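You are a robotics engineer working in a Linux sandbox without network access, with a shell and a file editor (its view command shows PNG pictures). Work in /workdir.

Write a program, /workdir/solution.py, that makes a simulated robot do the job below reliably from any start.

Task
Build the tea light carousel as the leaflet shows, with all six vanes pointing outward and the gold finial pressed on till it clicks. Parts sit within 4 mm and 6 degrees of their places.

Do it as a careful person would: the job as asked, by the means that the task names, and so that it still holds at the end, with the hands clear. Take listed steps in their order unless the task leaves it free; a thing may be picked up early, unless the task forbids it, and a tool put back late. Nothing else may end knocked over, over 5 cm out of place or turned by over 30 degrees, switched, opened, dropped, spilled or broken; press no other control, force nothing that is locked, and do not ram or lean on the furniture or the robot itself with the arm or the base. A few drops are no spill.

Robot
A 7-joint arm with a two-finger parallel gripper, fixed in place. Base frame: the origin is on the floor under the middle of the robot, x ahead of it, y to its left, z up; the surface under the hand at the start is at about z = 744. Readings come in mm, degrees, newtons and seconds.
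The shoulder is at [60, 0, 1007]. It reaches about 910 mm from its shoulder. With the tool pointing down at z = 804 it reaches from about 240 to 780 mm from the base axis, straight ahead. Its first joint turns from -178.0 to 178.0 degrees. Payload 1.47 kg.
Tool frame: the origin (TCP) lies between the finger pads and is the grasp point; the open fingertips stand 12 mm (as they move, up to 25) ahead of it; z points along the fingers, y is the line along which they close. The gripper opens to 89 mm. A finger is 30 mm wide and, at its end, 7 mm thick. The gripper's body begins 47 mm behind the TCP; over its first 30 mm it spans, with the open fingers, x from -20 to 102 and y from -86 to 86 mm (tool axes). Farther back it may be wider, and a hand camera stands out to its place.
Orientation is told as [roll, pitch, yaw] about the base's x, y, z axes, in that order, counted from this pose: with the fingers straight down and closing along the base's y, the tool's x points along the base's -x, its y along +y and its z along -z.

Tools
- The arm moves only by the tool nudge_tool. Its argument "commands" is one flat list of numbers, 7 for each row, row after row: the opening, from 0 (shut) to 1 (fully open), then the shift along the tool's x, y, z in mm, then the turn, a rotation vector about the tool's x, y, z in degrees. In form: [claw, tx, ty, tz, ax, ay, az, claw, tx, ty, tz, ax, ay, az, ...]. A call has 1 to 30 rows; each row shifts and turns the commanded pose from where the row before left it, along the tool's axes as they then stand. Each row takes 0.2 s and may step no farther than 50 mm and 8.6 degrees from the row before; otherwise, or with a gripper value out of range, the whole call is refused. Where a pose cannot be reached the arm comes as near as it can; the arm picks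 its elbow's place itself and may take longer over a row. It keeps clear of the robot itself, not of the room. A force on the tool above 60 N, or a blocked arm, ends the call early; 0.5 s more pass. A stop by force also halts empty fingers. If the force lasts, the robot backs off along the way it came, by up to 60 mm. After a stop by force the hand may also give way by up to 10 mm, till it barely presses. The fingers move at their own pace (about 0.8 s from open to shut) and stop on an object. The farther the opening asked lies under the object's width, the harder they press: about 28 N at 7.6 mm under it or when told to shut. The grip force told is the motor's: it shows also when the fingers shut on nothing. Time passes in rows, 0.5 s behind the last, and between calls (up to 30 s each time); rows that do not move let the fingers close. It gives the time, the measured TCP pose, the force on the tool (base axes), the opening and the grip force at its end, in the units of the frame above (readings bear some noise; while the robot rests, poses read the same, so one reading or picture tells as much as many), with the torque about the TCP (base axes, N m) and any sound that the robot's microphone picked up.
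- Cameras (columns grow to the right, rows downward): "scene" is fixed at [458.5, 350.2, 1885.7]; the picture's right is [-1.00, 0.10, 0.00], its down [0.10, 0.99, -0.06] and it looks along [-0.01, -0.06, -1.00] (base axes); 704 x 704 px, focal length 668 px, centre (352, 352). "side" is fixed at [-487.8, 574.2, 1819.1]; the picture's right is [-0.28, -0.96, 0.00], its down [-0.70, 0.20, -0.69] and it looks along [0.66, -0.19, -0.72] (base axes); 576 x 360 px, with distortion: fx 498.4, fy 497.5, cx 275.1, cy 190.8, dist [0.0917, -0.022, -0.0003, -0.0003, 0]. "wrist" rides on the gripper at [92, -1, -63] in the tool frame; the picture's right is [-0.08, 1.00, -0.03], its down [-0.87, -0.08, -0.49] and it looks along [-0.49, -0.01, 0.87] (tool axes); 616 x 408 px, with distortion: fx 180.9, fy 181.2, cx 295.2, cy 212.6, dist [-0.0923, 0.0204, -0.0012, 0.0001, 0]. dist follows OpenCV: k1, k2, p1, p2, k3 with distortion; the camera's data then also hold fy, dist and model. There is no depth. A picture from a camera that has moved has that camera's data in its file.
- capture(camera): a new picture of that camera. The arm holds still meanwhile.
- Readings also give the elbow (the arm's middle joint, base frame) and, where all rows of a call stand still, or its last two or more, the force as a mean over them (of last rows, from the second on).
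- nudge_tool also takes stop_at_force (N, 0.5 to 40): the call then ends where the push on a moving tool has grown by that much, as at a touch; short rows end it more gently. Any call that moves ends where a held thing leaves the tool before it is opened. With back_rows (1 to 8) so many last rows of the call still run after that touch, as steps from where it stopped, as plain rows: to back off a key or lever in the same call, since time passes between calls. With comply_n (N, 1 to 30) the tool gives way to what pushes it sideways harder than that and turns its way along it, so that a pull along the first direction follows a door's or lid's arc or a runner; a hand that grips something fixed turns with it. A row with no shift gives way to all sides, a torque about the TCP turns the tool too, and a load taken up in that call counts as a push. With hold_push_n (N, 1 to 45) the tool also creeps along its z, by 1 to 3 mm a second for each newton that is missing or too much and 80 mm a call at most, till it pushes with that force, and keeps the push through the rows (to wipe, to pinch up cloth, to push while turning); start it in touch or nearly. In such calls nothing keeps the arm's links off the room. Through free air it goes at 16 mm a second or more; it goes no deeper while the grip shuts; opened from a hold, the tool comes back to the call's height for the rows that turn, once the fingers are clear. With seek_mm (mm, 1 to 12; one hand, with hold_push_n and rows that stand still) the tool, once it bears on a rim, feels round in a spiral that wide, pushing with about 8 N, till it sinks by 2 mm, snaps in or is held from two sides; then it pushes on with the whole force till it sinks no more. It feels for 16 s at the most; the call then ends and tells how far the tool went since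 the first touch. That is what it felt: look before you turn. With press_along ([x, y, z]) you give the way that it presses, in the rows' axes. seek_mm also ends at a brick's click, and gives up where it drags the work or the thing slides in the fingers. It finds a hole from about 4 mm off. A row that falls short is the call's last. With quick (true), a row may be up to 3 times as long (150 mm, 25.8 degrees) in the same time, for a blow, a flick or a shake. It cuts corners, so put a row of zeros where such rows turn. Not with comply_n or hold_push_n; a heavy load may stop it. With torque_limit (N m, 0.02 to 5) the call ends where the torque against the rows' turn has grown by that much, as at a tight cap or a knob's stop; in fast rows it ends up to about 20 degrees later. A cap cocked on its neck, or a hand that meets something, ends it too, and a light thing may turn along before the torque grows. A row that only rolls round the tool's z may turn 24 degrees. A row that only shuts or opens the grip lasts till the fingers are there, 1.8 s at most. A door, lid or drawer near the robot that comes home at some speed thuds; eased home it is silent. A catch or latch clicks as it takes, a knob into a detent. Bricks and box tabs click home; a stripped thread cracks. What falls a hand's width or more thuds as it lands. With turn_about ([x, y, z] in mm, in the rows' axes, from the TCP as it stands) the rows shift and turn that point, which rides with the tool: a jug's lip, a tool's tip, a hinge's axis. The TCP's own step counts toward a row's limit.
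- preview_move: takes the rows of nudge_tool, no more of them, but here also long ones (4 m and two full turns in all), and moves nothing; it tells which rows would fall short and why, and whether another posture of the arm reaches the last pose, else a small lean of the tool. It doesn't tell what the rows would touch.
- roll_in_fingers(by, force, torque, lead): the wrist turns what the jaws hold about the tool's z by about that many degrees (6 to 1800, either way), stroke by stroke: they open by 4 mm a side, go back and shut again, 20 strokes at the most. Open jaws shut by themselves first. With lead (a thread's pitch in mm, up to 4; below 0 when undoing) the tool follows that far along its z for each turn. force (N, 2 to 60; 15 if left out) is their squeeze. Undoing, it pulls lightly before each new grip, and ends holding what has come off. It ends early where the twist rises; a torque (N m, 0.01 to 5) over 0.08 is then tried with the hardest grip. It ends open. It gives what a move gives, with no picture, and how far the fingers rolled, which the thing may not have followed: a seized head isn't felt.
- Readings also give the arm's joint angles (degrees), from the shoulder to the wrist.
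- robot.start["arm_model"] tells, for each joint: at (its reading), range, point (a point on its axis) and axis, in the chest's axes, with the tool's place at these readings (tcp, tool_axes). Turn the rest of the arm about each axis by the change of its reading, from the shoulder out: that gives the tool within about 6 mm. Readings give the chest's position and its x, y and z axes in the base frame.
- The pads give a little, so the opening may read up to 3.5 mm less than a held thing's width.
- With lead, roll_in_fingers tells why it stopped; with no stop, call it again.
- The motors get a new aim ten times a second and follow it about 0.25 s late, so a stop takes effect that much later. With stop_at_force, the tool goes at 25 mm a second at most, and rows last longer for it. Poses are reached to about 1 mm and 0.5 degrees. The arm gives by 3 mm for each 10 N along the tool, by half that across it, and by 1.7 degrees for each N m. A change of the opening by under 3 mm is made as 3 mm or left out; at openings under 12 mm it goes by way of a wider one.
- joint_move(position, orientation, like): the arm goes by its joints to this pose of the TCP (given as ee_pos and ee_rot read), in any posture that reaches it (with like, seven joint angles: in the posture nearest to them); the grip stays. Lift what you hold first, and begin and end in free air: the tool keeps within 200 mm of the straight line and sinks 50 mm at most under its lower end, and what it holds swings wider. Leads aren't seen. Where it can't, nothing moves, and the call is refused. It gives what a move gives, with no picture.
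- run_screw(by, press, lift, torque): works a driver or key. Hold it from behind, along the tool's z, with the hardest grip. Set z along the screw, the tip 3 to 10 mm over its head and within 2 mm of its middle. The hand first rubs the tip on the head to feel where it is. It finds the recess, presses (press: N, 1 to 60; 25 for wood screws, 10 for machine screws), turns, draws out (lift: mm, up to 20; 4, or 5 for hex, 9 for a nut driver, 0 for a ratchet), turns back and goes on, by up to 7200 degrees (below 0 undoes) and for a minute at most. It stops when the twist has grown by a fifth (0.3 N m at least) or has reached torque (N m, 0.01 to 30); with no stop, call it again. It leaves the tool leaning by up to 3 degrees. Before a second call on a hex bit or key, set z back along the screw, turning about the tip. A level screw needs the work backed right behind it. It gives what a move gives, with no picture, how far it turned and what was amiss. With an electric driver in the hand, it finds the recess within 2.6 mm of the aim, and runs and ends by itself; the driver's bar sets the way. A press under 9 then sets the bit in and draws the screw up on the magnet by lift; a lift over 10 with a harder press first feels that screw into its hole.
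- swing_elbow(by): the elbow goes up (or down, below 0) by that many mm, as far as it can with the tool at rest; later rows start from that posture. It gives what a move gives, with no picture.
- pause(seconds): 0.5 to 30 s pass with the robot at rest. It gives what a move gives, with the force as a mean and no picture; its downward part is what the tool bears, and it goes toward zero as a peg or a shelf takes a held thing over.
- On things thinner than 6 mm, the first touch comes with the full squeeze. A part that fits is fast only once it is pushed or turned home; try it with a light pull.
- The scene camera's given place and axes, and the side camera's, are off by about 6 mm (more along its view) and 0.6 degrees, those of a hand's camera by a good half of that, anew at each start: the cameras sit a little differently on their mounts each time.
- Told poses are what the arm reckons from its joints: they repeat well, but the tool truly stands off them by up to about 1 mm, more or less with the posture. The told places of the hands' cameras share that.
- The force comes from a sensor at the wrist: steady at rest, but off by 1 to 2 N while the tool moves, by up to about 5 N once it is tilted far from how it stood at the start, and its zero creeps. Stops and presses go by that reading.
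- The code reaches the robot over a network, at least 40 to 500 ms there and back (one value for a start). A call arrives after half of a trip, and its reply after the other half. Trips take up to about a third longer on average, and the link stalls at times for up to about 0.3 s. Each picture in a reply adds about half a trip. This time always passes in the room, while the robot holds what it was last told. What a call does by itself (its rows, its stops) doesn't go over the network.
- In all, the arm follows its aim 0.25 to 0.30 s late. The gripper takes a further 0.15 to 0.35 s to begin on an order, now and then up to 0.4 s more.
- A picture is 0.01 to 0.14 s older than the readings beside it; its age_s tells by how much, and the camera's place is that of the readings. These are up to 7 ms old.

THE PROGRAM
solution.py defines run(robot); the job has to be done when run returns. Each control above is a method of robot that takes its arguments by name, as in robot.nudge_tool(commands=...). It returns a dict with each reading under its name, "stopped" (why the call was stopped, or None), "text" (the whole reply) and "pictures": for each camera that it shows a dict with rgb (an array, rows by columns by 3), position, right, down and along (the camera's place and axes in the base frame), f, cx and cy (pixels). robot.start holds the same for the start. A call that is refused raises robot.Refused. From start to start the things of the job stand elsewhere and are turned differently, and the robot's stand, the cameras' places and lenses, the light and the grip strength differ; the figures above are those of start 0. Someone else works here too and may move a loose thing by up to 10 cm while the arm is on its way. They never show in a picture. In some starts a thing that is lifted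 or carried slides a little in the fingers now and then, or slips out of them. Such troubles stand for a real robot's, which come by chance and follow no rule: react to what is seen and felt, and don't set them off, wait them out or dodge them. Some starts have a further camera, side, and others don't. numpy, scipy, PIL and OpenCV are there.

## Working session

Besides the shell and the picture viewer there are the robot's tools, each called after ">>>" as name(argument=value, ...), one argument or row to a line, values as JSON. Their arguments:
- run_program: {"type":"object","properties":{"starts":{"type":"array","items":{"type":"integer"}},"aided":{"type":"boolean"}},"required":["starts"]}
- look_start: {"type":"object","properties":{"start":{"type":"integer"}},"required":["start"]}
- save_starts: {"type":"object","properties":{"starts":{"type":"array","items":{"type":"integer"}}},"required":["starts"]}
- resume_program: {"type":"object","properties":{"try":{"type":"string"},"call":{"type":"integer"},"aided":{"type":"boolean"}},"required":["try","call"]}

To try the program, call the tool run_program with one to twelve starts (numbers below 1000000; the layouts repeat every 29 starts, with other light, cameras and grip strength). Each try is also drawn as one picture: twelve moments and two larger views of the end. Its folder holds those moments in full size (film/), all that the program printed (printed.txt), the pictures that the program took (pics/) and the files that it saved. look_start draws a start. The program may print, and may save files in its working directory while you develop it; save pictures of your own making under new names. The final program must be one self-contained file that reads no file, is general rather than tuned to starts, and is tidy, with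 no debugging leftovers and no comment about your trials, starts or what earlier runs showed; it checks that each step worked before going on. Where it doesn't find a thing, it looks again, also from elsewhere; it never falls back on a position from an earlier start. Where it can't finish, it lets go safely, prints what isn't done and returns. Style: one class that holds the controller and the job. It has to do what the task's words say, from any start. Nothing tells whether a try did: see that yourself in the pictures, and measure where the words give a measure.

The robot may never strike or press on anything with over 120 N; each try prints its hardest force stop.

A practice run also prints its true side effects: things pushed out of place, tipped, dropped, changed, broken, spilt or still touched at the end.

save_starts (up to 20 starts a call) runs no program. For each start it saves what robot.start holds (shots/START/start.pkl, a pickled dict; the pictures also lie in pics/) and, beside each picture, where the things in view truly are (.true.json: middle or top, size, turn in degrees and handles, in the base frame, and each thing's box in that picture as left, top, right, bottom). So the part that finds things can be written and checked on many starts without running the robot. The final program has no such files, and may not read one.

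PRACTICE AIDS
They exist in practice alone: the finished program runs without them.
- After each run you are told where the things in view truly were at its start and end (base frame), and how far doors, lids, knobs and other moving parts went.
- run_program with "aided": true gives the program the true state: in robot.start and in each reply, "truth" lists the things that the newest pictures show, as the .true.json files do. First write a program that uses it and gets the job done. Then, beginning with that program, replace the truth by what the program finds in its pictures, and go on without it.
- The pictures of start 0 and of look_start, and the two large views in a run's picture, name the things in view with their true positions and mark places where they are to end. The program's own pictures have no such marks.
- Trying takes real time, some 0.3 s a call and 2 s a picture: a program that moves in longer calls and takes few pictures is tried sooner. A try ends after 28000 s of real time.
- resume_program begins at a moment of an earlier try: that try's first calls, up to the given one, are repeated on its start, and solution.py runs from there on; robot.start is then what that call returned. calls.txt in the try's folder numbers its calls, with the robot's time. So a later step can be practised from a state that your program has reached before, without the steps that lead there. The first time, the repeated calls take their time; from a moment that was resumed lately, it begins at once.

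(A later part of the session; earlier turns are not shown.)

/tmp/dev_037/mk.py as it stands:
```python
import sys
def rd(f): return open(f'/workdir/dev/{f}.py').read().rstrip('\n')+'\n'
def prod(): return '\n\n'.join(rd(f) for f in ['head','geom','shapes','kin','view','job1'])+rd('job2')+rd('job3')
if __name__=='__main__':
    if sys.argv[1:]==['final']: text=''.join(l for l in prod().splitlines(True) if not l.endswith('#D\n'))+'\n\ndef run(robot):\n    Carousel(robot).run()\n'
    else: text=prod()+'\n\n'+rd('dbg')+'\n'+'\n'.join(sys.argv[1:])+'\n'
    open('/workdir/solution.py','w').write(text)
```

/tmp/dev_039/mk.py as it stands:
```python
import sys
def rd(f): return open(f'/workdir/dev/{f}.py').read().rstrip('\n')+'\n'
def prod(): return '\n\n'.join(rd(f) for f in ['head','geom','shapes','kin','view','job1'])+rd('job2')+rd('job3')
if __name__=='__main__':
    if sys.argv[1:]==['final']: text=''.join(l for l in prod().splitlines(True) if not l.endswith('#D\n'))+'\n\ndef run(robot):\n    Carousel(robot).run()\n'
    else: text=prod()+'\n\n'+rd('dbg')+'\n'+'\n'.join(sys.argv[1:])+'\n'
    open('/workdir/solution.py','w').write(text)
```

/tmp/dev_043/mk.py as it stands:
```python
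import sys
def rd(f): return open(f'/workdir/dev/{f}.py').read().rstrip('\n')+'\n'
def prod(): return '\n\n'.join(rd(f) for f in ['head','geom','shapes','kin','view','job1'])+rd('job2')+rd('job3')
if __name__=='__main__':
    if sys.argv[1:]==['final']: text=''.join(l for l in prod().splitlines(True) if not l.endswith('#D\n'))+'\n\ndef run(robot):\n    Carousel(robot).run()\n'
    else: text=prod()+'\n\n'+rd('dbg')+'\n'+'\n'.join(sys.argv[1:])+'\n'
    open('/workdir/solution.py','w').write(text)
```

View /workdir/v/leaflets.png

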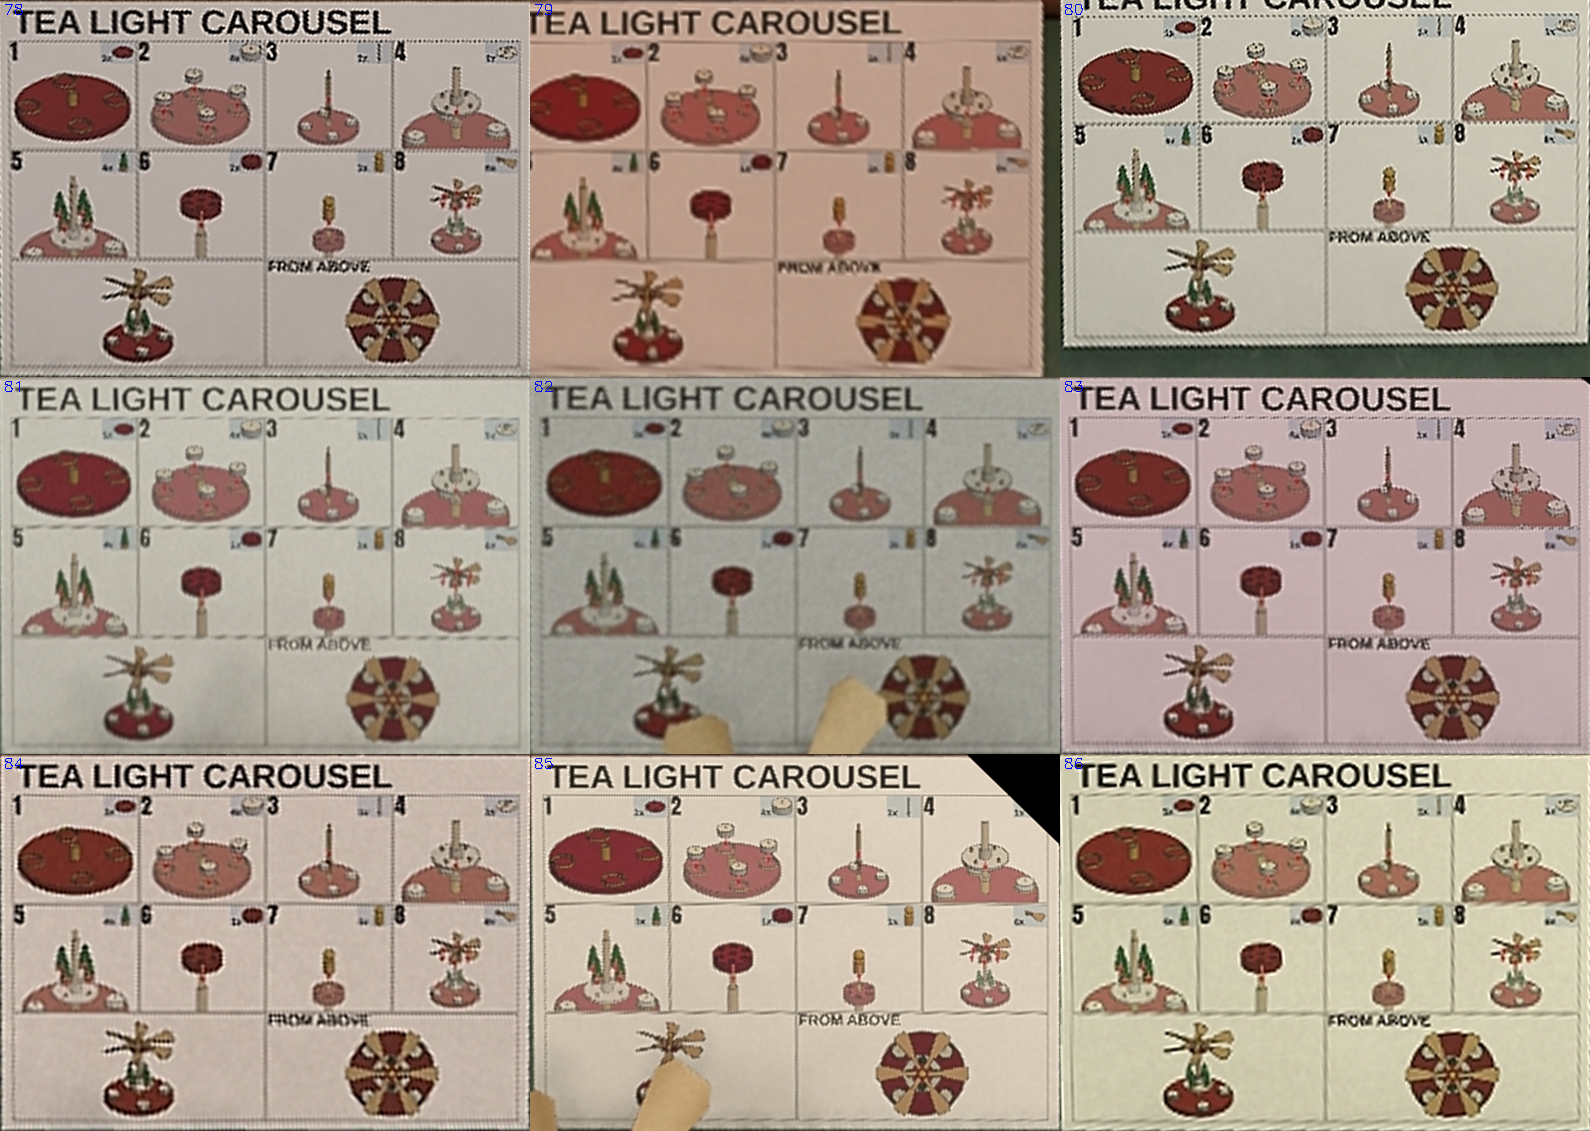

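>>> run_program(
  starts=[112,113,114,115,145,146,147,148,149,150,151,152],
)

```text
start 112: the program ran to its end; ended at 1103 s after 631 calls; force stops 0; side effects: none; picture: runs/045_start112/film.png
truly, at the start (base frame, mm): carousel base middle [495.0, -3.0, 770.0], turned 31.0 degrees; tea light middle [261.0, 102.0, 753.0], turned -87.0 degrees; tea light middle [632.0, -192.0, 753.0], turned -177.0 degrees; tea light middle [489.0, -344.0, 753.0], turned -103.0 degrees; tea light middle [320.0, -76.0, 753.0], turned -122.0 degrees; carousel spindle middle [562.0, -186.0, 853.0], turned -152.0 degrees; turntable middle [316.0, 249.0, 759.0], turned -31.0 degrees; fir tree middle [358.0, -409.0, 774.0], turned -118.0 degrees; fir tree middle [654.0, 5.0, 774.0], turned 178.0 degrees; fir tree middle [471.0, -243.0, 774.0], turned 32.0 degrees; fir tree middle [693.0, -360.0, 774.0], turned 49.0 degrees; vane hub middle [293.0, 343.0, 753.0], turned -58.0 degrees; wooden vane middle [487.0, 484.0, 752.0], turned -79.0 degrees; wooden vane middle [360.0, 501.0, 752.0], turned 117.0 degrees; wooden vane middle [476.0, 323.0, 772.0], turned 1.0 degrees; wooden vane middle [577.0, 407.0, 752.0], turned 91.0 degrees
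truly, at the end (base frame, mm): carousel base middle [495.0, -3.0, 770.0], turned 31.0 degrees; tea light middle [576.0, -24.0, 773.0], turned -94.0 degrees; tea light middle [413.0, 18.0, 773.0], turned -160.0 degrees; tea light middle [474.0, -85.0, 773.0], turned -87.0 degrees; tea light middle [515.0, 79.0, 773.0], turned -106.0 degrees; carousel spindle middle [495.0, -3.0, 866.0], turned -164.0 degrees; turntable middle [495.0, -3.0, 818.0], turned -130.0 degrees; fir tree middle [473.0, -29.0, 839.0], turned 83.0 degrees; fir tree middle [521.0, -25.0, 839.0], turned -162.0 degrees; fir tree middle [517.0, 23.0, 839.0], turned 157.0 degrees; fir tree middle [469.0, 19.0, 839.0], turned -26.0 degrees; vane hub middle [495.0, -3.0, 946.0], turned -175.0 degrees; wooden vane middle [428.0, -8.0, 954.0], turned -175.0 degrees; wooden vane middle [523.0, 58.0, 954.0], turned 65.0 degrees; wooden vane middle [466.0, -63.0, 954.0], turned -116.0 degrees; wooden vane middle [533.0, -58.0, 954.0], turned -55.0 degrees

start 113: the program ran to its end; ended at 1290 s after 663 calls; force stops 0; side effects: none; picture: runs/045_start113/film.png
truly, at the start (base frame, mm): carousel base middle [514.0, 358.0, 759.0], turned -35.0 degrees; tea light middle [466.0, 179.0, 742.0], turned -68.0 degrees; tea light middle [556.0, 201.0, 742.0], turned 52.0 degrees; tea light middle [138.0, 382.0, 742.0], turned 40.0 degrees; tea light middle [533.0, 88.0, 742.0], turned -6.0 degrees; carousel spindle middle [674.0, 229.0, 838.0], turned -93.0 degrees; turntable middle [330.0, 229.0, 748.0], turned 151.0 degrees; fir tree middle [776.0, 307.0, 762.0], turned -119.0 degrees; fir tree middle [733.0, -10.0, 762.0], turned 176.0 degrees; fir tree middle [661.0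, 112.0, 762.0], turned 83.0 degrees; fir tree middle [596.0, 50.0, 762.0], turned 112.0 degrees; vane hub middle [783.0, 122.0, 742.0], turned 52.0 degrees; wooden vane middle [48.0, 542.0, 742.0], turned 15.0 degrees; wooden vane middle [341.0, 769.0, 742.0], turned -117.0 degrees; wooden vane middle [163.0, 730.0, 742.0], turned 143.0 degrees; wooden vane middle [257.0, 432.0, 742.0], turned 45.0 degrees
truly, at the end (base frame, mm): carousel base middle [514.0, 358.0, 759.0], turned -35.0 degrees; tea light middle [527.0, 278.0, 762.0], turned -69.0 degrees; tea light middle [594.0, 372.0, 762.0], turned 89.0 degrees; tea light middle [501.0, 438.0, 762.0], turned 49.0 degrees; tea light middle [434.0, 345.0, 762.0], turned 37.0 degrees; carousel spindle middle [514.0, 358.0, 852.0], turned -139.0 degrees; turntable middle [514.0, 358.0, 805.0], turned 84.0 degrees; fir tree middle [481.0, 361.0, 825.0], turned -124.0 degrees; fir tree middle [511.0, 325.0, 826.0], turned -174.0 degrees; fir tree middle [547.0, 355.0, 825.0], turned -71.0 degrees; fir tree middle [517.0, 391.0, 825.0], turned -72.0 degrees; vane hub middle [514.0, 359.0, 929.0], turned -48.0 degrees; wooden vane middle [471.0, 407.0, 936.0], turned 132.0 degrees; wooden vane middle [451.0, 346.0, 936.0], turned -169.0 degrees; wooden vane middle [577.0, 371.0, 936.0], turned 11.0 degrees; wooden vane middle [557.0, 310.0, 937.0], turned -48.0 degrees

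start 114: the program ran to its end; ended at 1166 s after 653 calls; force stops 0; side effects: none; picture: runs/045_start114/film.png
truly, at the start (base frame, mm): carousel base middle [555.0, 281.0, 768.0], turned 41.0 degrees; tea light middle [740.0, 159.0, 752.0], turned -168.0 degrees; tea light middle [704.0, -116.0, 752.0], turned -141.0 degrees; tea light middle [765.0, -80.0, 752.0], turned -31.0 degrees; tea light middle [566.0, 9.0, 752.0], turned 44.0 degrees; carousel spindle middle [678.0, 42.0, 848.0], turned -109.0 degrees; turntable middle [281.0, 239.0, 758.0], turned -153.0 degrees; fir tree middle [802.0, 113.0, 772.0], turned 89.0 degrees; fir tree middle [479.0, 8.0, 772.0], turned -22.0 degrees; fir tree middle [529.0, -36.0, 772.0], turned -120.0 degrees; fir tree middle [664.0, 146.0, 772.0], turned -29.0 degrees; vane hub middle [225.0, 317.0, 752.0], turned -71.0 degrees; wooden vane middle [436.0, 569.0, 751.0], turned -99.0 degrees; wooden vane middle [165.0, 621.0, 751.0], turned 29.0 degrees; wooden vane middle [96.0, 440.0, 751.0], turned -159.0 degrees; wooden vane middle [258.0, 407.0, 751.0], turned -68.0 degrees
truly, at the end (base frame, mm): carousel base middle [555.0, 281.0, 768.0], turned 41.0 degrees; tea light middle [560.0, 362.0, 771.0], turned -99.0 degrees; tea light middle [474.0, 286.0, 771.0], turned -68.0 degrees; tea light middle [549.0, 199.0, 771.0], turned -53.0 degrees; tea light middle [636.0, 275.0, 771.0], turned 147.0 degrees; carousel spindle middle [555.0, 281.0, 862.0], turned -150.0 degrees; turntable middle [555.0, 281.0, 815.0], turned -20.0 degrees; fir tree middle [544.0, 250.0, 836.0], turned -169.0 degrees; fir tree middle [567.0, 313.0, 835.0], turned 109.0 degrees; fir tree middle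 [524.0, 293.0, 835.0], turned -32.0 degrees; fir tree middle [587.0, 270.0, 835.0], turned -122.0 degrees; vane hub middle [555.0, 281.0, 939.0], turned -34.0 degrees; wooden vane middle [559.0, 346.0, 947.0], turned 86.0 degrees; wooden vane middle [551.0, 217.0, 947.0], turned -94.0 degrees; wooden vane middle [613.0, 310.0, 947.0], turned 26.0 degrees; wooden vane middle [497.0, 253.0, 947.0], turned -154.0 degrees

start 115: the program ran to its end; ended at 1167 s after 661 calls; force stops 0; side effects: none; picture: runs/045_start115/film.png
truly, at the start (base frame, mm): carousel base middle [390.0, 366.0, 757.0], turned -54.0 degrees; tea light middle [672.0, 11.0, 741.0], turned 91.0 degrees; tea light middle [616.0, 36.0, 741.0], turned -166.0 degrees; tea light middle [34.0, 542.0, 741.0], turned -153.0 degrees; tea light middle [578.0, 410.0, 741.0], turned -171.0 degrees; carousel spindle middle [547.0, 222.0, 836.0], turned -66.0 degrees; turntable middle [290.0, 204.0, 747.0], turned -33.0 degrees; fir tree middle [574.0, 96.0, 761.0], turned 38.0 degrees; fir tree middle [630.0, 188.0, 761.0], turned 161.0 degrees; fir tree middle [560.0, -31.0, 761.0], turned 91.0 degrees; fir tree middle [729.0, 182.0, 761.0], turned -172.0 degrees; vane hub middle [436.0, 134.0, 741.0], turned 28.0 degrees; wooden vane middle [165.0, 743.0, 740.0], turned 98.0 degrees; wooden vane middle [107.0, 500.0, 740.0], turned 50.0 degrees; wooden vane middle [-54.0, 662.0, 740.0], turned -153.0 degrees; wooden vane middle [245.0, 599.0, 740.0], turned 85.0 degrees
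truly, at the end (base frame, mm): carousel base middle [390.0, 366.0, 757.0], turned -54.0 degrees; tea light middle [311.0, 379.0, 760.0], turned 94.0 degrees; tea light middle [469.0, 353.0, 760.0], turned 99.0 degrees; tea light middle [402.0, 445.0, 760.0], turned -44.0 degrees; tea light middle [377.0, 287.0, 760.0], turned -125.0 degrees; carousel spindle middle [390.0, 367.0, 849.0], turned -99.0 degrees; turntable middle [390.0, 367.0, 803.0], turned 0.0 degrees; fir tree middle [422.0, 367.0, 823.0], turned 37.0 degrees; fir tree middle [358.0, 367.0, 823.0], turned 25.0 degrees; fir tree middle [390.0, 400.0, 823.0], turned -177.0 degrees; fir tree middle [390.0, 335.0, 823.0], turned -37.0 degrees; vane hub middle [390.0, 367.0, 924.0], turned 105.0 degrees; wooden vane middle [435.0, 412.0, 932.0], turned 45.0 degrees; wooden vane middle [374.0, 429.0, 932.0], turned 105.0 degrees; wooden vane middle [329.0, 384.0, 932.0], turned 165.0 degrees; wooden vane middle [451.0, 350.0, 932.0], turned -15.0 degrees

start 145: the program ran to its end; ended at 1505 s after 673 calls; force stops 0; side effects: none; picture: runs/045_start145/film.png
truly, at the start (base frame, mm): carousel base middle [442.0, 252.0, 768.0], turned -61.0 degrees; tea light middle [382.0, 38.0, 752.0], turned -78.0 degrees; tea light middle [493.0, 11.0, 752.0], turned -113.0 degrees; tea light middle [734.0, -77.0, 752.0], turned -41.0 degrees; tea light middle [640.0, 216.0, 752.0], turned -46.0 degrees; carousel spindle middle [532.0, 98.0, 849.0], turned -13.0 degrees; turntable middle [290.0, 362.0, 758.0], turned -31.0 degrees; fir tree middle [746.0, 195.0, 772.0], turned -70.0 degrees; fir tree middle [799.0, 241.0, 772.0], turned 22.0 degrees; fir tree middle [677.0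, 71.0, 772.0], turned -96.0 degrees; fir tree middle [592.0, -26.0, 772.0], turned -133.0 degrees; vane hub middle [148.0, 638.0, 752.0], turned 43.0 degrees; wooden vane middle [239.0, 445.0, 751.0], turned -145.0 degrees; wooden vane middle [135.0, 474.0, 751.0], turned -124.0 degrees; wooden vane middle [582.0, 314.0, 751.0], turned -65.0 degrees; wooden vane middle [371.0, 523.0, 770.0], turned 52.0 degrees
truly, at the end (base frame, mm): carousel base middle [442.0, 252.0, 768.0], turned -61.0 degrees; tea light middle [465.0, 331.0, 771.0], turned 9.0 degrees; tea light middle [521.0, 230.0, 771.0], turned -141.0 degrees; tea light middle [420.0, 173.0, 771.0], turned -55.0 degrees; tea light middle [364.0, 275.0, 771.0], turned 40.0 degrees; carousel spindle middle [442.0, 252.0, 862.0], turned -42.0 degrees; turntable middle [443.0, 252.0, 815.0], turned 164.0 degrees; fir tree middle [411.0, 262.0, 836.0], turned -160.0 degrees; fir tree middle [433.0, 220.0, 836.0], turned 52.0 degrees; fir tree middle [474.0, 243.0, 836.0], turned 158.0 degrees; fir tree middle [452.0, 284.0, 836.0], turned -17.0 degrees; vane hub middle [442.0, 252.0, 940.0], turned -134.0 degrees; wooden vane middle [397.0, 205.0, 948.0], turned -134.0 degrees; wooden vane middle [379.0, 268.0, 948.0], turned 166.0 degrees; wooden vane middle [506.0, 236.0, 948.0], turned -14.0 degrees; wooden vane middle [460.0, 189.0, 948.0], turned -74.0 degrees

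start 146: the program ran to its end; ended at 1397 s after 729 calls; force stops 0; side effects: none; picture: runs/045_start146/film.png
truly, at the start (base frame, mm): carousel base middle [492.0, 111.0, 767.0], turned -98.0 degrees; tea light middle [298.0, -192.0, 750.0], turned -135.0 degrees; tea light middle [429.0, -369.0, 750.0], turned -98.0 degrees; tea light middle [421.0, -276.0, 750.0], turned -154.0 degrees; tea light middle [601.0, -405.0, 750.0], turned -43.0 degrees; carousel spindle middle [449.0, -111.0, 849.0], turned -30.0 degrees; turntable middle [387.0, 374.0, 756.0], turned 145.0 degrees; fir tree middle [703.0, 152.0, 771.0], turned -23.0 degrees; fir tree middle [645.0, 85.0, 771.0], turned -85.0 degrees; fir tree middle [342.0, -288.0, 771.0], turned -164.0 degrees; fir tree middle [505.0, -294.0, 771.0], turned -105.0 degrees; vane hub middle [625.0, 605.0, 750.0], turned 86.0 degrees; wooden vane middle [663.0, 257.0, 749.0], turned 74.0 degrees; wooden vane middle [407.0, 573.0, 749.0], turned 121.0 degrees; wooden vane middle [606.0, 454.0, 756.0], turned 78.0 degrees; wooden vane middle [343.0, 194.0, 749.0], turned -86.0 degrees
truly, at the end (base frame, mm): carousel base middle [492.0, 111.0, 767.0], turned -98.0 degrees; tea light middle [559.0, 160.0, 770.0], turned -156.0 degrees; tea light middle [443.0, 177.0, 770.0], turned -78.0 degrees; tea light middle [542.0, 43.0, 770.0], turned 153.0 degrees; tea light middle [426.0, 61.0, 770.0], turned -47.0 degrees; carousel spindle middle [492.0, 111.0, 863.0], turned -8.0 degrees; turntable middle [493.0, 111.0, 815.0], turned 65.0 degrees; fir tree middle [462.0, 125.0, 836.0], turned -121.0 degrees; fir tree middle [524.0, 96.0, 835.0], turned -38.0 degrees; fir tree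 middle [507.0, 142.0, 835.0], turned -68.0 degrees; fir tree middle [479.0, 80.0, 836.0], turned 79.0 degrees; vane hub middle [493.0, 111.0, 942.0], turned 67.0 degrees; wooden vane middle [533.0, 58.0, 950.0], turned -53.0 degrees; wooden vane middle [519.0, 172.0, 949.0], turned 67.0 degrees; wooden vane middle [467.0, 50.0, 950.0], turned -113.0 degrees; wooden vane middle [559.0, 119.0, 949.0], turned 7.0 degrees

start 147: the program ran to its end; ended at 1176 s after 615 calls; force stops 0; side effects: none; picture: runs/045_start147/film.png
truly, at the start (base frame, mm): carousel base middle [518.0, -104.0, 768.0], turned 119.0 degrees; tea light middle [581.0, -396.0, 752.0], turned -168.0 degrees; tea light middle [327.0, -212.0, 752.0], turned -51.0 degrees; tea light middle [575.0, -538.0, 752.0], turned 161.0 degrees; tea light middle [318.0, -388.0, 752.0], turned -121.0 degrees; carousel spindle middle [538.0, -311.0, 847.0], turned 167.0 degrees; turntable middle [286.0, -23.0, 758.0], turned 46.0 degrees; fir tree middle [362.0, -348.0, 772.0], turned 120.0 degrees; fir tree middle [312.0, -142.0, 772.0], turned 123.0 degrees; fir tree middle [431.0, -349.0, 772.0], turned -55.0 degrees; fir tree middle [375.0, -573.0, 772.0], turned 130.0 degrees; vane hub middle [328.0, 189.0, 752.0], turned 131.0 degrees; wooden vane middle [371.0, 107.0, 751.0], turned 156.0 degrees; wooden vane middle [322.0, 320.0, 751.0], turned 121.0 degrees; wooden vane middle [441.0, 435.0, 751.0], turned 85.0 degrees; wooden vane middle [594.0, 229.0, 751.0], turned -87.0 degrees
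truly, at the end (base frame, mm): carousel base middle [518.0, -104.0, 768.0], turned 119.0 degrees; tea light middle [496.0, -182.0, 771.0], turned -8.0 degrees; tea light middle [595.0, -126.0, 771.0], turned -5.0 degrees; tea light middle [441.0, -82.0, 771.0], turned 102.0 degrees; tea light middle [539.0, -27.0, 771.0], turned -101.0 degrees; carousel spindle middle [518.0, -103.0, 860.0], turned -127.0 degrees; turntable middle [518.0, -103.0, 814.0], turned -62.0 degrees; fir tree middle [534.0, -132.0, 834.0], turned 86.0 degrees; fir tree middle [547.0, -88.0, 834.0], turned -132.0 degrees; fir tree middle [503.0, -74.0, 834.0], turned 126.0 degrees; fir tree middle [490.0, -118.0, 834.0], turned 160.0 degrees; vane hub middle [519.0, -102.0, 936.0], turned 43.0 degrees; wooden vane middle [458.0, -84.0, 944.0], turned 164.0 degrees; wooden vane middle [534.0, -164.0, 944.0], turned -77.0 degrees; wooden vane middle [504.0, -40.0, 944.0], turned 103.0 degrees; wooden vane middle [580.0, -121.0, 944.0], turned -17.0 degrees

start 148: the program ran to its end; ended at 1423 s after 788 calls; force stops 0; side effects: none; picture: runs/045_start148/film.png
truly, at the start (base frame, mm): carousel base middle [273.0, 329.0, 755.0], turned -142.0 degrees; tea light middle [452.0, 183.0, 739.0], turned -180.0 degrees; tea light middle [517.0, 405.0, 739.0], turned -65.0 degrees; tea light middle [627.0, 448.0, 739.0], turned -89.0 degrees; tea light middle [759.0, 125.0, 739.0], turned 117.0 degrees; carousel spindle middle [494.0, 267.0, 837.0], turned 114.0 degrees; turntable middle [101.0, 470.0, 745.0], turned 169.0 degrees; fir tree middle [478.0, 496.0, 759.0], turned 76.0 degrees; fir tree middle [384.0, 161.0, 759.0], turned 8.0 degrees; fir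 tree middle [621.0, 246.0, 759.0], turned -80.0 degrees; fir tree middle [588.0, 324.0, 759.0], turned 24.0 degrees; vane hub middle [1.0, 499.0, 739.0], turned 59.0 degrees; wooden vane middle [129.0, 787.0, 738.0], turned 72.0 degrees; wooden vane middle [-79.0, 731.0, 738.0], turned 80.0 degrees; wooden vane middle [175.0, 676.0, 738.0], turned -109.0 degrees; wooden vane middle [-104.0, 585.0, 738.0], turned -107.0 degrees
truly, at the end (base frame, mm): carousel base middle [273.0, 329.0, 755.0], turned -142.0 degrees; tea light middle [283.0, 411.0, 758.0], turned 172.0 degrees; tea light middle [355.0, 318.0, 758.0], turned -12.0 degrees; tea light middle [263.0, 247.0, 758.0], turned -163.0 degrees; tea light middle [191.0, 339.0, 758.0], turned 161.0 degrees; carousel spindle middle [273.0, 329.0, 850.0], turned -142.0 degrees; turntable middle [273.0, 329.0, 803.0], turned -174.0 degrees; fir tree middle [240.0, 326.0, 823.0], turned -66.0 degrees; fir tree middle [270.0, 363.0, 823.0], turned 107.0 degrees; fir tree middle [277.0, 295.0, 824.0], turned 3.0 degrees; fir tree middle [307.0, 333.0, 823.0], turned 84.0 degrees; vane hub middle [273.0, 330.0, 929.0], turned 130.0 degrees; wooden vane middle [208.0, 319.0, 937.0], turned -170.0 degrees; wooden vane middle [250.0, 268.0, 937.0], turned -110.0 degrees; wooden vane middle [316.0, 279.0, 937.0], turned -50.0 degrees; wooden vane middle [231.0, 380.0, 936.0], turned 130.0 degrees

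start 149: the program ran to its end; ended at 1280 s after 641 calls; force stops 0; side effects: none; picture: runs/045_start149/film.png
truly, at the start (base frame, mm): carousel base middle [595.0, 297.0, 755.0], turned -50.0 degrees; tea light middle [708.0, 19.0, 738.0], turned 155.0 degrees; tea light middle [301.0, 267.0, 738.0], turned 11.0 degrees; tea light middle [781.0, -103.0, 738.0], turned 23.0 degrees; tea light middle [371.0, 223.0, 738.0], turned 124.0 degrees; carousel spindle middle [642.0, 141.0, 837.0], turned -31.0 degrees; turntable middle [270.0, 366.0, 744.0], turned -26.0 degrees; fir tree middle [778.0, 188.0, 759.0], turned 85.0 degrees; fir tree middle [494.0, -21.0, 759.0], turned -60.0 degrees; fir tree middle [584.0, -18.0, 759.0], turned -98.0 degrees; fir tree middle [416.0, 75.0, 759.0], turned -173.0 degrees; vane hub middle [434.0, 263.0, 738.0], turned 150.0 degrees; wooden vane middle [413.0, 631.0, 737.0], turned 75.0 degrees; wooden vane middle [116.0, 577.0, 737.0], turned -68.0 degrees; wooden vane middle [273.0, 749.0, 737.0], turned 70.0 degrees; wooden vane middle [236.0, 502.0, 737.0], turned 27.0 degrees
truly, at the end (base frame, mm): carousel base middle [594.0, 297.0, 755.0], turned -50.0 degrees; tea light middle [588.0, 214.0, 758.0], turned 165.0 degrees; tea light middle [678.0, 291.0, 758.0], turned 79.0 degrees; tea light middle [510.0, 304.0, 758.0], turned -103.0 degrees; tea light middle [601.0, 381.0, 758.0], turned 134.0 degrees; carousel spindle middle [594.0, 297.0, 851.0], turned 12.0 degrees; turntable middle [594.0, 297.0, 803.0], turned -63.0 degrees; fir tree middle [579.0, 328.0, 824.0], turned -49.0 degrees; fir tree middle [563.0, 282.0, 824.0], turned 176.0 degrees; fir tree middle [610.0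, 267.0, 824.0], turned 98.0 degrees; fir tree middle [625.0, 313.0, 824.0], turned -146.0 degrees; vane hub middle [594.0, 297.0, 931.0], turned 85.0 degrees; wooden vane middle [654.0, 326.0, 939.0], turned 25.0 degrees; wooden vane middle [599.0, 364.0, 939.0], turned 85.0 degrees; wooden vane middle [533.0, 269.0, 939.0], turned -155.0 degrees; wooden vane middle [649.0, 259.0, 939.0], turned -35.0 degrees

start 150: the program ran to its end; ended at 1267 s after 654 calls; force stops 0; side effects: none; picture: runs/045_start150/film.png
truly, at the start (base frame, mm): carousel base middle [479.0, 1.0, 762.0], turned -70.0 degrees; tea light middle [541.0, -387.0, 745.0], turned 139.0 degrees; tea light middle [395.0, -184.0, 745.0], turned -102.0 degrees; tea light middle [409.0, -313.0, 745.0], turned -158.0 degrees; tea light middle [311.0, 407.0, 745.0], turned -44.0 degrees; carousel spindle middle [611.0, -230.0, 844.0], turned 111.0 degrees; turntable middle [353.0, 203.0, 751.0], turned -81.0 degrees; fir tree middle [439.0, -194.0, 766.0], turned -98.0 degrees; fir tree middle [300.0, -166.0, 766.0], turned -160.0 degrees; fir tree middle [349.0, -375.0, 766.0], turned 113.0 degrees; fir tree middle [636.0, -46.0, 766.0], turned 126.0 degrees; vane hub middle [631.0, -452.0, 745.0], turned 167.0 degrees; wooden vane middle [481.0, 537.0, 744.0], turned 150.0 degrees; wooden vane middle [500.0, 373.0, 763.0], turned 8.0 degrees; wooden vane middle [508.0, 321.0, 763.0], turned 8.0 degrees; wooden vane middle [255.0, 268.0, 744.0], turned -93.0 degrees
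truly, at the end (base frame, mm): carousel base middle [479.0, 1.0, 762.0], turned -70.0 degrees; tea light middle [403.0, 36.0, 765.0], turned 146.0 degrees; tea light middle [554.0, -35.0, 765.0], turned -129.0 degrees; tea light middle [514.0, 77.0, 765.0], turned -96.0 degrees; tea light middle [444.0, -75.0, 765.0], turned -55.0 degrees; carousel spindle middle [479.0, 0.0, 858.0], turned 51.0 degrees; turntable middle [480.0, 0.0, 810.0], turned -129.0 degrees; fir tree middle [458.0, -27.0, 831.0], turned 103.0 degrees; fir tree middle [501.0, 26.0, 831.0], turned -64.0 degrees; fir tree middle [453.0, 21.0, 831.0], turned 16.0 degrees; fir tree middle [506.0, -22.0, 830.0], turned 12.0 degrees; vane hub middle [480.0, -1.0, 937.0], turned 80.0 degrees; wooden vane middle [469.0, -66.0, 944.0], turned -100.0 degrees; wooden vane middle [429.0, 42.0, 946.0], turned 140.0 degrees; wooden vane middle [531.0, -44.0, 944.0], turned -40.0 degrees; wooden vane middle [418.0, -24.0, 945.0], turned -160.0 degrees

start 151: the program ran to its end; ended at 1210 s after 647 calls; force stops 0; side effects: none; picture: runs/045_start151/film.png
truly, at the start (base frame, mm): carousel base middle [495.0, 78.0, 764.0], turned -79.0 degrees; tea light middle [444.0, -261.0, 748.0], turned -9.0 degrees; tea light middle [381.0, -187.0, 748.0], turned -73.0 degrees; tea light middle [352.0, -97.0, 748.0], turned 45.0 degrees; tea light middle [632.0, -342.0, 748.0], turned -64.0 degrees; carousel spindle middle [572.0, -147.0, 842.0], turned -48.0 degrees; turntable middle [324.0, 248.0, 753.0], turned 151.0 degrees; fir tree middle [676.0, -185.0, 767.0], turned -83.0 degrees; fir tree middle [680.0, -12.0, 767.0], turned 68.0 degrees; fir tree middle [628.0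, 92.0, 767.0], turned 133.0 degrees; fir tree middle [462.0, -391.0, 767.0], turned -117.0 degrees; vane hub middle [305.0, -312.0, 748.0], turned 54.0 degrees; wooden vane middle [683.0, 392.0, 747.0], turned -60.0 degrees; wooden vane middle [493.0, 608.0, 747.0], turned 133.0 degrees; wooden vane middle [557.0, 390.0, 765.0], turned 0.0 degrees; wooden vane middle [580.0, 302.0, 747.0], turned 120.0 degrees
truly, at the end (base frame, mm): carousel base middle [495.0, 78.0, 764.0], turned -79.0 degrees; tea light middle [451.0, 13.0, 766.0], turned -89.0 degrees; tea light middle [539.0, 144.0, 766.0], turned -2.0 degrees; tea light middle [561.0, 35.0, 766.0], turned 104.0 degrees; tea light middle [428.0, 122.0, 766.0], turned 38.0 degrees; carousel spindle middle [494.0, 79.0, 855.0], turned -100.0 degrees; turntable middle [495.0, 79.0, 809.0], turned 149.0 degrees; fir tree middle [467.0, 95.0, 829.0], turned 166.0 degrees; fir tree middle [478.0, 51.0, 829.0], turned 19.0 degrees; fir tree middle [511.0, 107.0, 829.0], turned 116.0 degrees; fir tree middle [523.0, 62.0, 829.0], turned 164.0 degrees; vane hub middle [494.0, 79.0, 930.0], turned -141.0 degrees; wooden vane middle [445.0, 39.0, 937.0], turned -141.0 degrees; wooden vane middle [543.0, 119.0, 938.0], turned 39.0 degrees; wooden vane middle [504.0, 17.0, 938.0], turned -81.0 degrees; wooden vane middle [435.0, 101.0, 937.0], turned 159.0 degrees

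start 152: the program ran to its end; ended at 1209 s after 634 calls; force stops 0; side effects: none; picture: runs/045_start152/film.png
truly, at the start (base frame, mm): carousel base middle [542.0, 69.0, 771.0], turned 92.0 degrees; tea light middle [406.0, -201.0, 754.0], turned -150.0 degrees; tea light middle [542.0, -242.0, 754.0], turned 73.0 degrees; tea light middle [319.0, 14.0, 754.0], turned -148.0 degrees; tea light middle [718.0, -220.0, 754.0], turned -162.0 degrees; carousel spindle middle [542.0, -160.0, 852.0], turned -158.0 degrees; turntable middle [321.0, 236.0, 760.0], turned 4.0 degrees; fir tree middle [602.0, -262.0, 775.0], turned -21.0 degrees; fir tree middle [345.0, -85.0, 775.0], turned -28.0 degrees; fir tree middle [711.0, -314.0, 775.0], turned 170.0 degrees; fir tree middle [456.0, -380.0, 775.0], turned 176.0 degrees; vane hub middle [686.0, -128.0, 754.0], turned 80.0 degrees; wooden vane middle [283.0, 495.0, 753.0], turned -106.0 degrees; wooden vane middle [588.0, 556.0, 753.0], turned -12.0 degrees; wooden vane middle [597.0, 276.0, 753.0], turned -102.0 degrees; wooden vane middle [628.0, 414.0, 753.0], turned 7.0 degrees
truly, at the end (base frame, mm): carousel base middle [542.0, 69.0, 771.0], turned 92.0 degrees; tea light middle [603.0, 11.0, 774.0], turned -104.0 degrees; tea light middle [481.0, 125.0, 774.0], turned 152.0 degrees; tea light middle [598.0, 129.0, 774.0], turned -158.0 degrees; tea light middle [485.0, 8.0, 774.0], turned 110.0 degrees; carousel spindle middle [542.0, 69.0, 866.0], turned -151.0 degrees; turntable middle [542.0, 69.0, 819.0], turned 132.0 degrees; fir tree middle [520.0, 94.0, 839.0], turned -157.0 degrees; fir tree middle [568.0, 91.0, 839.0], turned -44.0 degrees; fir tree middle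 [517.0, 47.0, 839.0], turned -74.0 degrees; fir tree middle [565.0, 43.0, 839.0], turned 84.0 degrees; vane hub middle [543.0, 69.0, 944.0], turned -152.0 degrees; wooden vane middle [545.0, 135.0, 952.0], turned 88.0 degrees; wooden vane middle [599.0, 35.0, 952.0], turned -32.0 degrees; wooden vane middle [541.0, 3.0, 953.0], turned -92.0 degrees; wooden vane middle [485.0, 38.0, 953.0], turned -152.0 degrees
```

```bash
cd /workdir && dev/q 045 2>&1 | head -150; dev/ends 45
```

```text
## 045_start112
vane 462 PD; vane 503 recognise vane {} False 0.18 [604. 267. 765.] [0. 0. 0.] 0.86
vane vane (3 to go): a vane is not where it was seen.
vane 504 feel False off [ -7.28 -0.63 -11.38] F [0.1, -0.1, 0.1]
vane 551 PD; vane 564 recognise vane {} True 1.09 [563. 307. 765.] [ 6.88 19.99 0.01] 0.86
vane 628 lean [ 0.28 0.78 193.24]
vane END None cpu 181 real 1315
## 045_start113
fini 364 PD; vane 423 PD; vane 479 PD; vane 623 NOT ALONGSIDE
vane 646 lean [ 1.54 1.87 186.12]
vane 660 lean [ -0.37 0.58 186.05]
vane END None cpu 177 real 1395
## 045_start114
tea tea light (3 to go): a tea light is not where it was seen.
fini 381 NOT ALONGSIDE
fini 398 seat 0.63 [-0.14 -0.12 2.26] [ 0.49 1.64 -0.63]
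vane 483 PD; vane 567 PD; vane 570 feel False off [0.88 0.09 5.05] F [0.0, 0.1, -0.3]
vane 638 lean [ 0.09 2.18 186.34]
vane 650 lean [ 0.23 0.28 186.25]
vane END None cpu 183 real 1327
## 045_start115
turn turntable (1 to go): a turntable is not where it was seen.
fini 404 bearer [-0.55 0.82 0.08] [ 0.18 0.32 -1.84] tilt [-0.07 0.27] [0.45 0.5 ]
vane 521 PD; vane 584 feel False off [0.27 0.5 4.76] F [-0.4, -0.4, 0.4]
vane 630 lean [ 1.35 3.46 183.65]
vane 644 lean [ 1.25 1.86 183.46]
vane 658 lean [ 0.28 0.92 183.56]
vane END None cpu 190 real 1344
## 045_start145
fini 378 PD; vane 437 PD; vane 456 PD; vane 657 lean [ 2.61 1.78 188.05]
vane 670 lean [ 0.02 -0.33 188.03]
vane END None cpu 185 real 1492
## 045_start146
fini 372 PD; fini 408 seat 0.74 [ 0.09 -0.09 2.26] [ 0.16 -0.16 0.47]
vane 429 PD; vane 447 NOT ALONGSIDE
vane 478 PD; vane 488 DRAG [597.88 408.8 762.46]
vane 509 PD; vane 559 PD; vane 670 PD; vane 681 recognise vane {} True 1.02 [ 535. -260. 761.] [24.24 3.39 -0.02] 0.86
vane 713 lean [ 2.82 1.46 190.74]
vane 727 lean [ 0.59 0.62 190.78]
vane END None cpu 230 real 1526
## 045_start147
tea tea light (2 to go): a tea light is not where it was seen.
vane 577 NOT ALONGSIDE
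vane 598 lean [ 3.2 1.08 184.36]
vane 612 lean [ 0.92 1.45 184.2 ]
vane END None cpu 166 real 1302
## 045_start148
tea 102 feel False off [0.82 0.53 4.86] F [0.5, 0.0, 0.4]
tea 111 feel False off [0.17 0.51 6.59] F [0.0, 0.2, 0.2]
tea 113 feel False off [0.88 0.38 5.39] F [0.2, 0.7, 0.4]
tea 115 feel False off [-0.74 0.35 7.09] F [-0.1, 0.2, 0.3]
tea 124 feel False off [0.95 0.86 5.22] F [0.5, 0.7, 0.8]
tea 126 feel False off [ 0.22 -0.62 5.22] F [0.5, -0.1, 0.5]
tea 130 feel False off [1.16 0.14 7.02] F [0.8, 0.0, 0.6]
tea tea light (2 to go): the tea light did not go in.
tea 132 PD; tea 136 feel False off [-0.22 -1.15 4.32] F [-0.1, -0.2, 0.2]
tree  ! 298 left the tool [] [-0.1, 0.0, 1.5]
tree 372 recognise tree {} False 0.26 [662. 261. 731.] [0. 0. 0.] 1.0
tree tree (1 to go): a tree is not where it was seen.
tree 387 PD; vane 507 PD; vane 523 PD; vane 603 PD; vane  ! 652 left the tool [] [-0.5, 0.0, 1.0]
vane 757 lean [ 2.09 3.61 189.98]
vane 771 lean [ -0.49 1.96 190.01]
vane 785 lean [ 0.32 1.78 189.94]
vane END None cpu 209 real 1519
## 045_start149
tree 299 TURN tree 139.77
fini 388 PD; vane 443 PD; vane 522 NOT ALONGSIDE
vane 638 lean [ -0.14 0.24 191.87]
vane END None cpu 193 real 1411
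## 045_start150
fini 367 PD; vane 518 PD; vane 624 lean [ 2.09 -1.39 190.88]
vane 638 lean [ 1.4 -1.44 191.1 ]
vane 651 lean [ 1.17 -0.92 191.18]
vane END None cpu 179 real 1411
## 045_start151
 4 sight 0.54 [497.11 79.25 737.37] [ -0.05 0.13 -33.3 ]
tree 230 bearer [ 0.31 -0.17 0.05] [-0.83 0.23 4.3 ] tilt [0.5 1.06] [0.65 0.66]
vane 444 PD; vane 460 PD; vane 630 lean [ 3.6 0.86 180.73]
vane 644 lean [ -0.29 0.38 180.77]
vane END None cpu 183 real 1375
## 045_start152
vane 435 PD; vane 455 PD; vane 618 lean [ 3.16 0.53 189.8 ]
vane 631 lean [ 1.31 1.21 189.88]
vane END None cpu 177 real 1307
```

View /workdir/v/a.png

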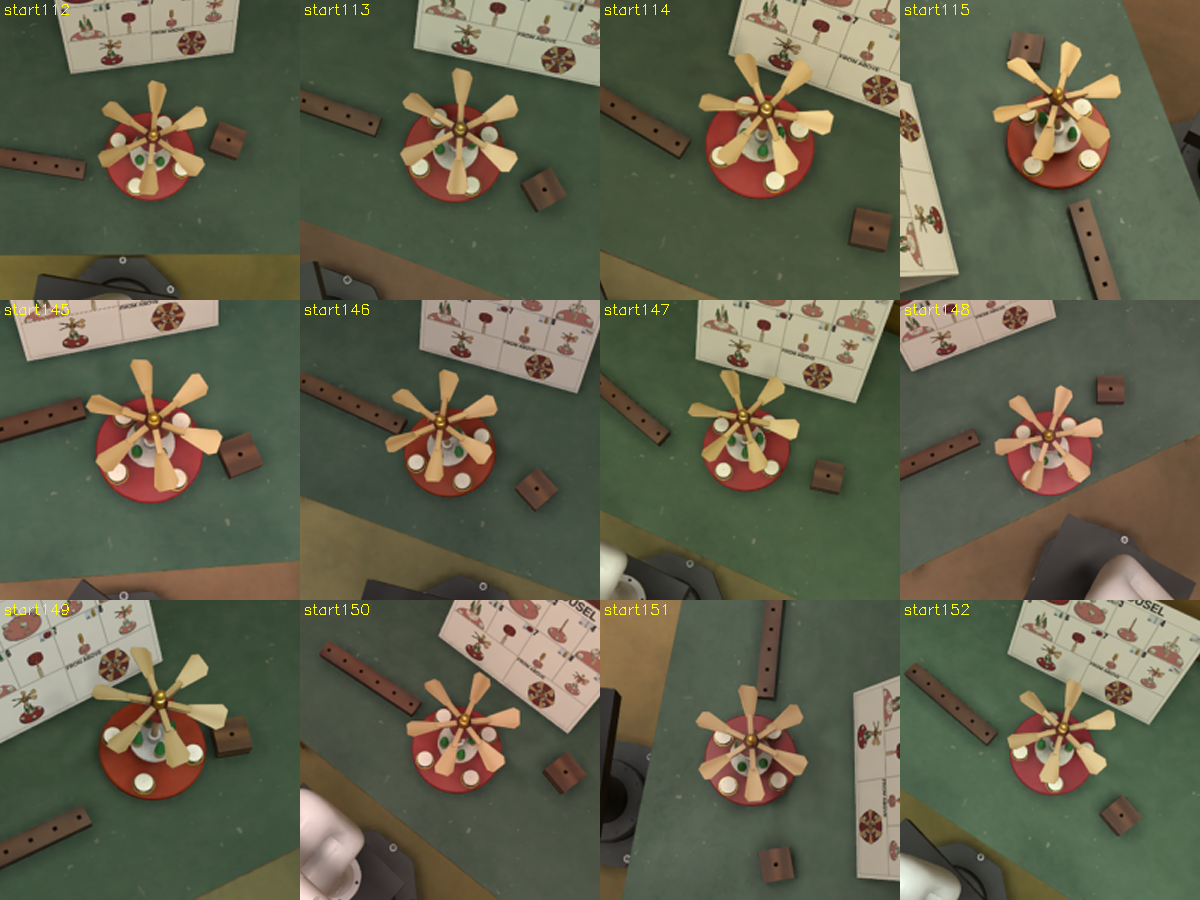

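```bash
cd /workdir && cp -r dev /tmp/dev_045 && python3 dev/mk.py final && python3 dev/unused.py && cp solution.py /tmp/final_v2.py && wc -l solution.py && grep -n -i -E "report|#D|pickle|open\(|truth|debug|trial|start [0-9]|print\(|imwrite|imread" solution.py; grep -n -E "^(class|import|from) " solution.py; sed -n 1,38p solution.py; tail -28 solution.py; python3 -c "import ast;ast.parse(open('/workdir/solution.py').read())"
```

```text
unused top: ['__call__', '__init__', '__matmul__']
unused attrs: []
longest 125 0
2179 solution.py
1705:        def is_open(pose):
1716:        for height, azimuth in () if is_open(self.aim) else product((45, 30, 20, 12, 5), range(0, 360, 20)):
1718:            ends = [pose for pose in between(start, start.shifted(200 * toward(azimuth)), 10) if is_open(pose)]
2167:                print(f"Not done: {words} and the steps after it.")
2172:                print(f"{words}: {trouble}.")
6:import copy
7:import re
8:from collections import Counter, namedtuple
9:from contextlib import suppress
10:from functools import cached_property, lru_cache, partial
11:from itertools import islice, product
13:import cv2
14:import numpy as np
15:from scipy.optimize import least_squares
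16:from scipy.spatial import ConvexHull, cKDTree
17:from scipy.spatial.transform import Rotation
92:class Trouble(Exception):
148:class Pose:
175:class Solid:
246:class Shape:
292:class Kind:
502:class Thing:
542:class Arm:
650:class View:
954:class Carousel:
"""Builds the tea light carousel: tea lights, spindle, turntable, trees, hub, finial and vanes.

The scene camera finds the things by their colours. The wrist camera then lays a model's edges on each part
before it is picked, while it is held and after it is let go. Parts are lowered into their seats by feel.
"""
import copy
import re
from collections import Counter, namedtuple
from contextlib import suppress
from functools import cached_property, lru_cache, partial
from itertools import islice, product

import cv2
import numpy as np
from scipy.optimize import least_squares
from scipy.spatial import ConvexHull, cKDTree
from scipy.spatial.transform import Rotation

UP = np.array([0.0, 0.0, 1.0])
FINGERS_DOWN = np.diag([-1.0, 1.0, -1.0])
FULL_OPENING = 88.8

# The robot's own mast, which the elbow has to keep away from.
MAST = np.array([-100.0, 165.0])

# Up to this distance from the shoulder the hand can still come at a thing in several ways.
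EASY_REACH = 830.0

# Heights over the table at which the tool may travel.
HEIGHTS = (0, 110, 150, 190, 230, 270, 310, 370, 440, 510)

# The kit's measures in mm for a base of 224 mm, each from its part's own origin.
BASE_TOP, RING_TOP, SOCKET_TOP, RING_ORBIT = 19.7, 24.5, 49.5, 85.0
SPINDLE_FOOT, COLLAR_TOP, SHAFT_TOP, PIN_TOP, BLOCK_TOP = 34.0, 7.0, 141.6, 171.1, 40.0
DISC_TOP, PEG_TOP, PEG_ORBIT = 5.9, 14.6, 35.0
HUB_TOP, HOLE_ORBIT, FINIAL_TOP, BALL_RADIUS = 15.8, 20.0, 44.9, 9.65
STEM_HALF, VANE_PEG = 5.9, 19.4

        if self.held:
            with suppress(*TROUBLES):
                self.feel((self.aim.raised(self.level - self.aim.p[2]), 3), force=3)
                self.let_go(self.grasp.opening, 65)
        for pose in self.parking_places():
            with suppress(*TROUBLES):
                return self.travel(pose)

    def run(self):
        tries, failures = Counter(), Counter()
        while step := self.next_step():
            words, action = step
            tries[words] += 1
            self.failures = failures[words]
            if tries[words] + failures[words] > TRIES:
                print(f"Not done: {words} and the steps after it.")
                break
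            try:
                action()
            except TROUBLES as trouble:
                print(f"{words}: {trouble}.")
                self.failures = failures[words] = failures[words] + 1
                self.recover()
        self.withdraw()


def run(robot):
    Carousel(robot).run()
```

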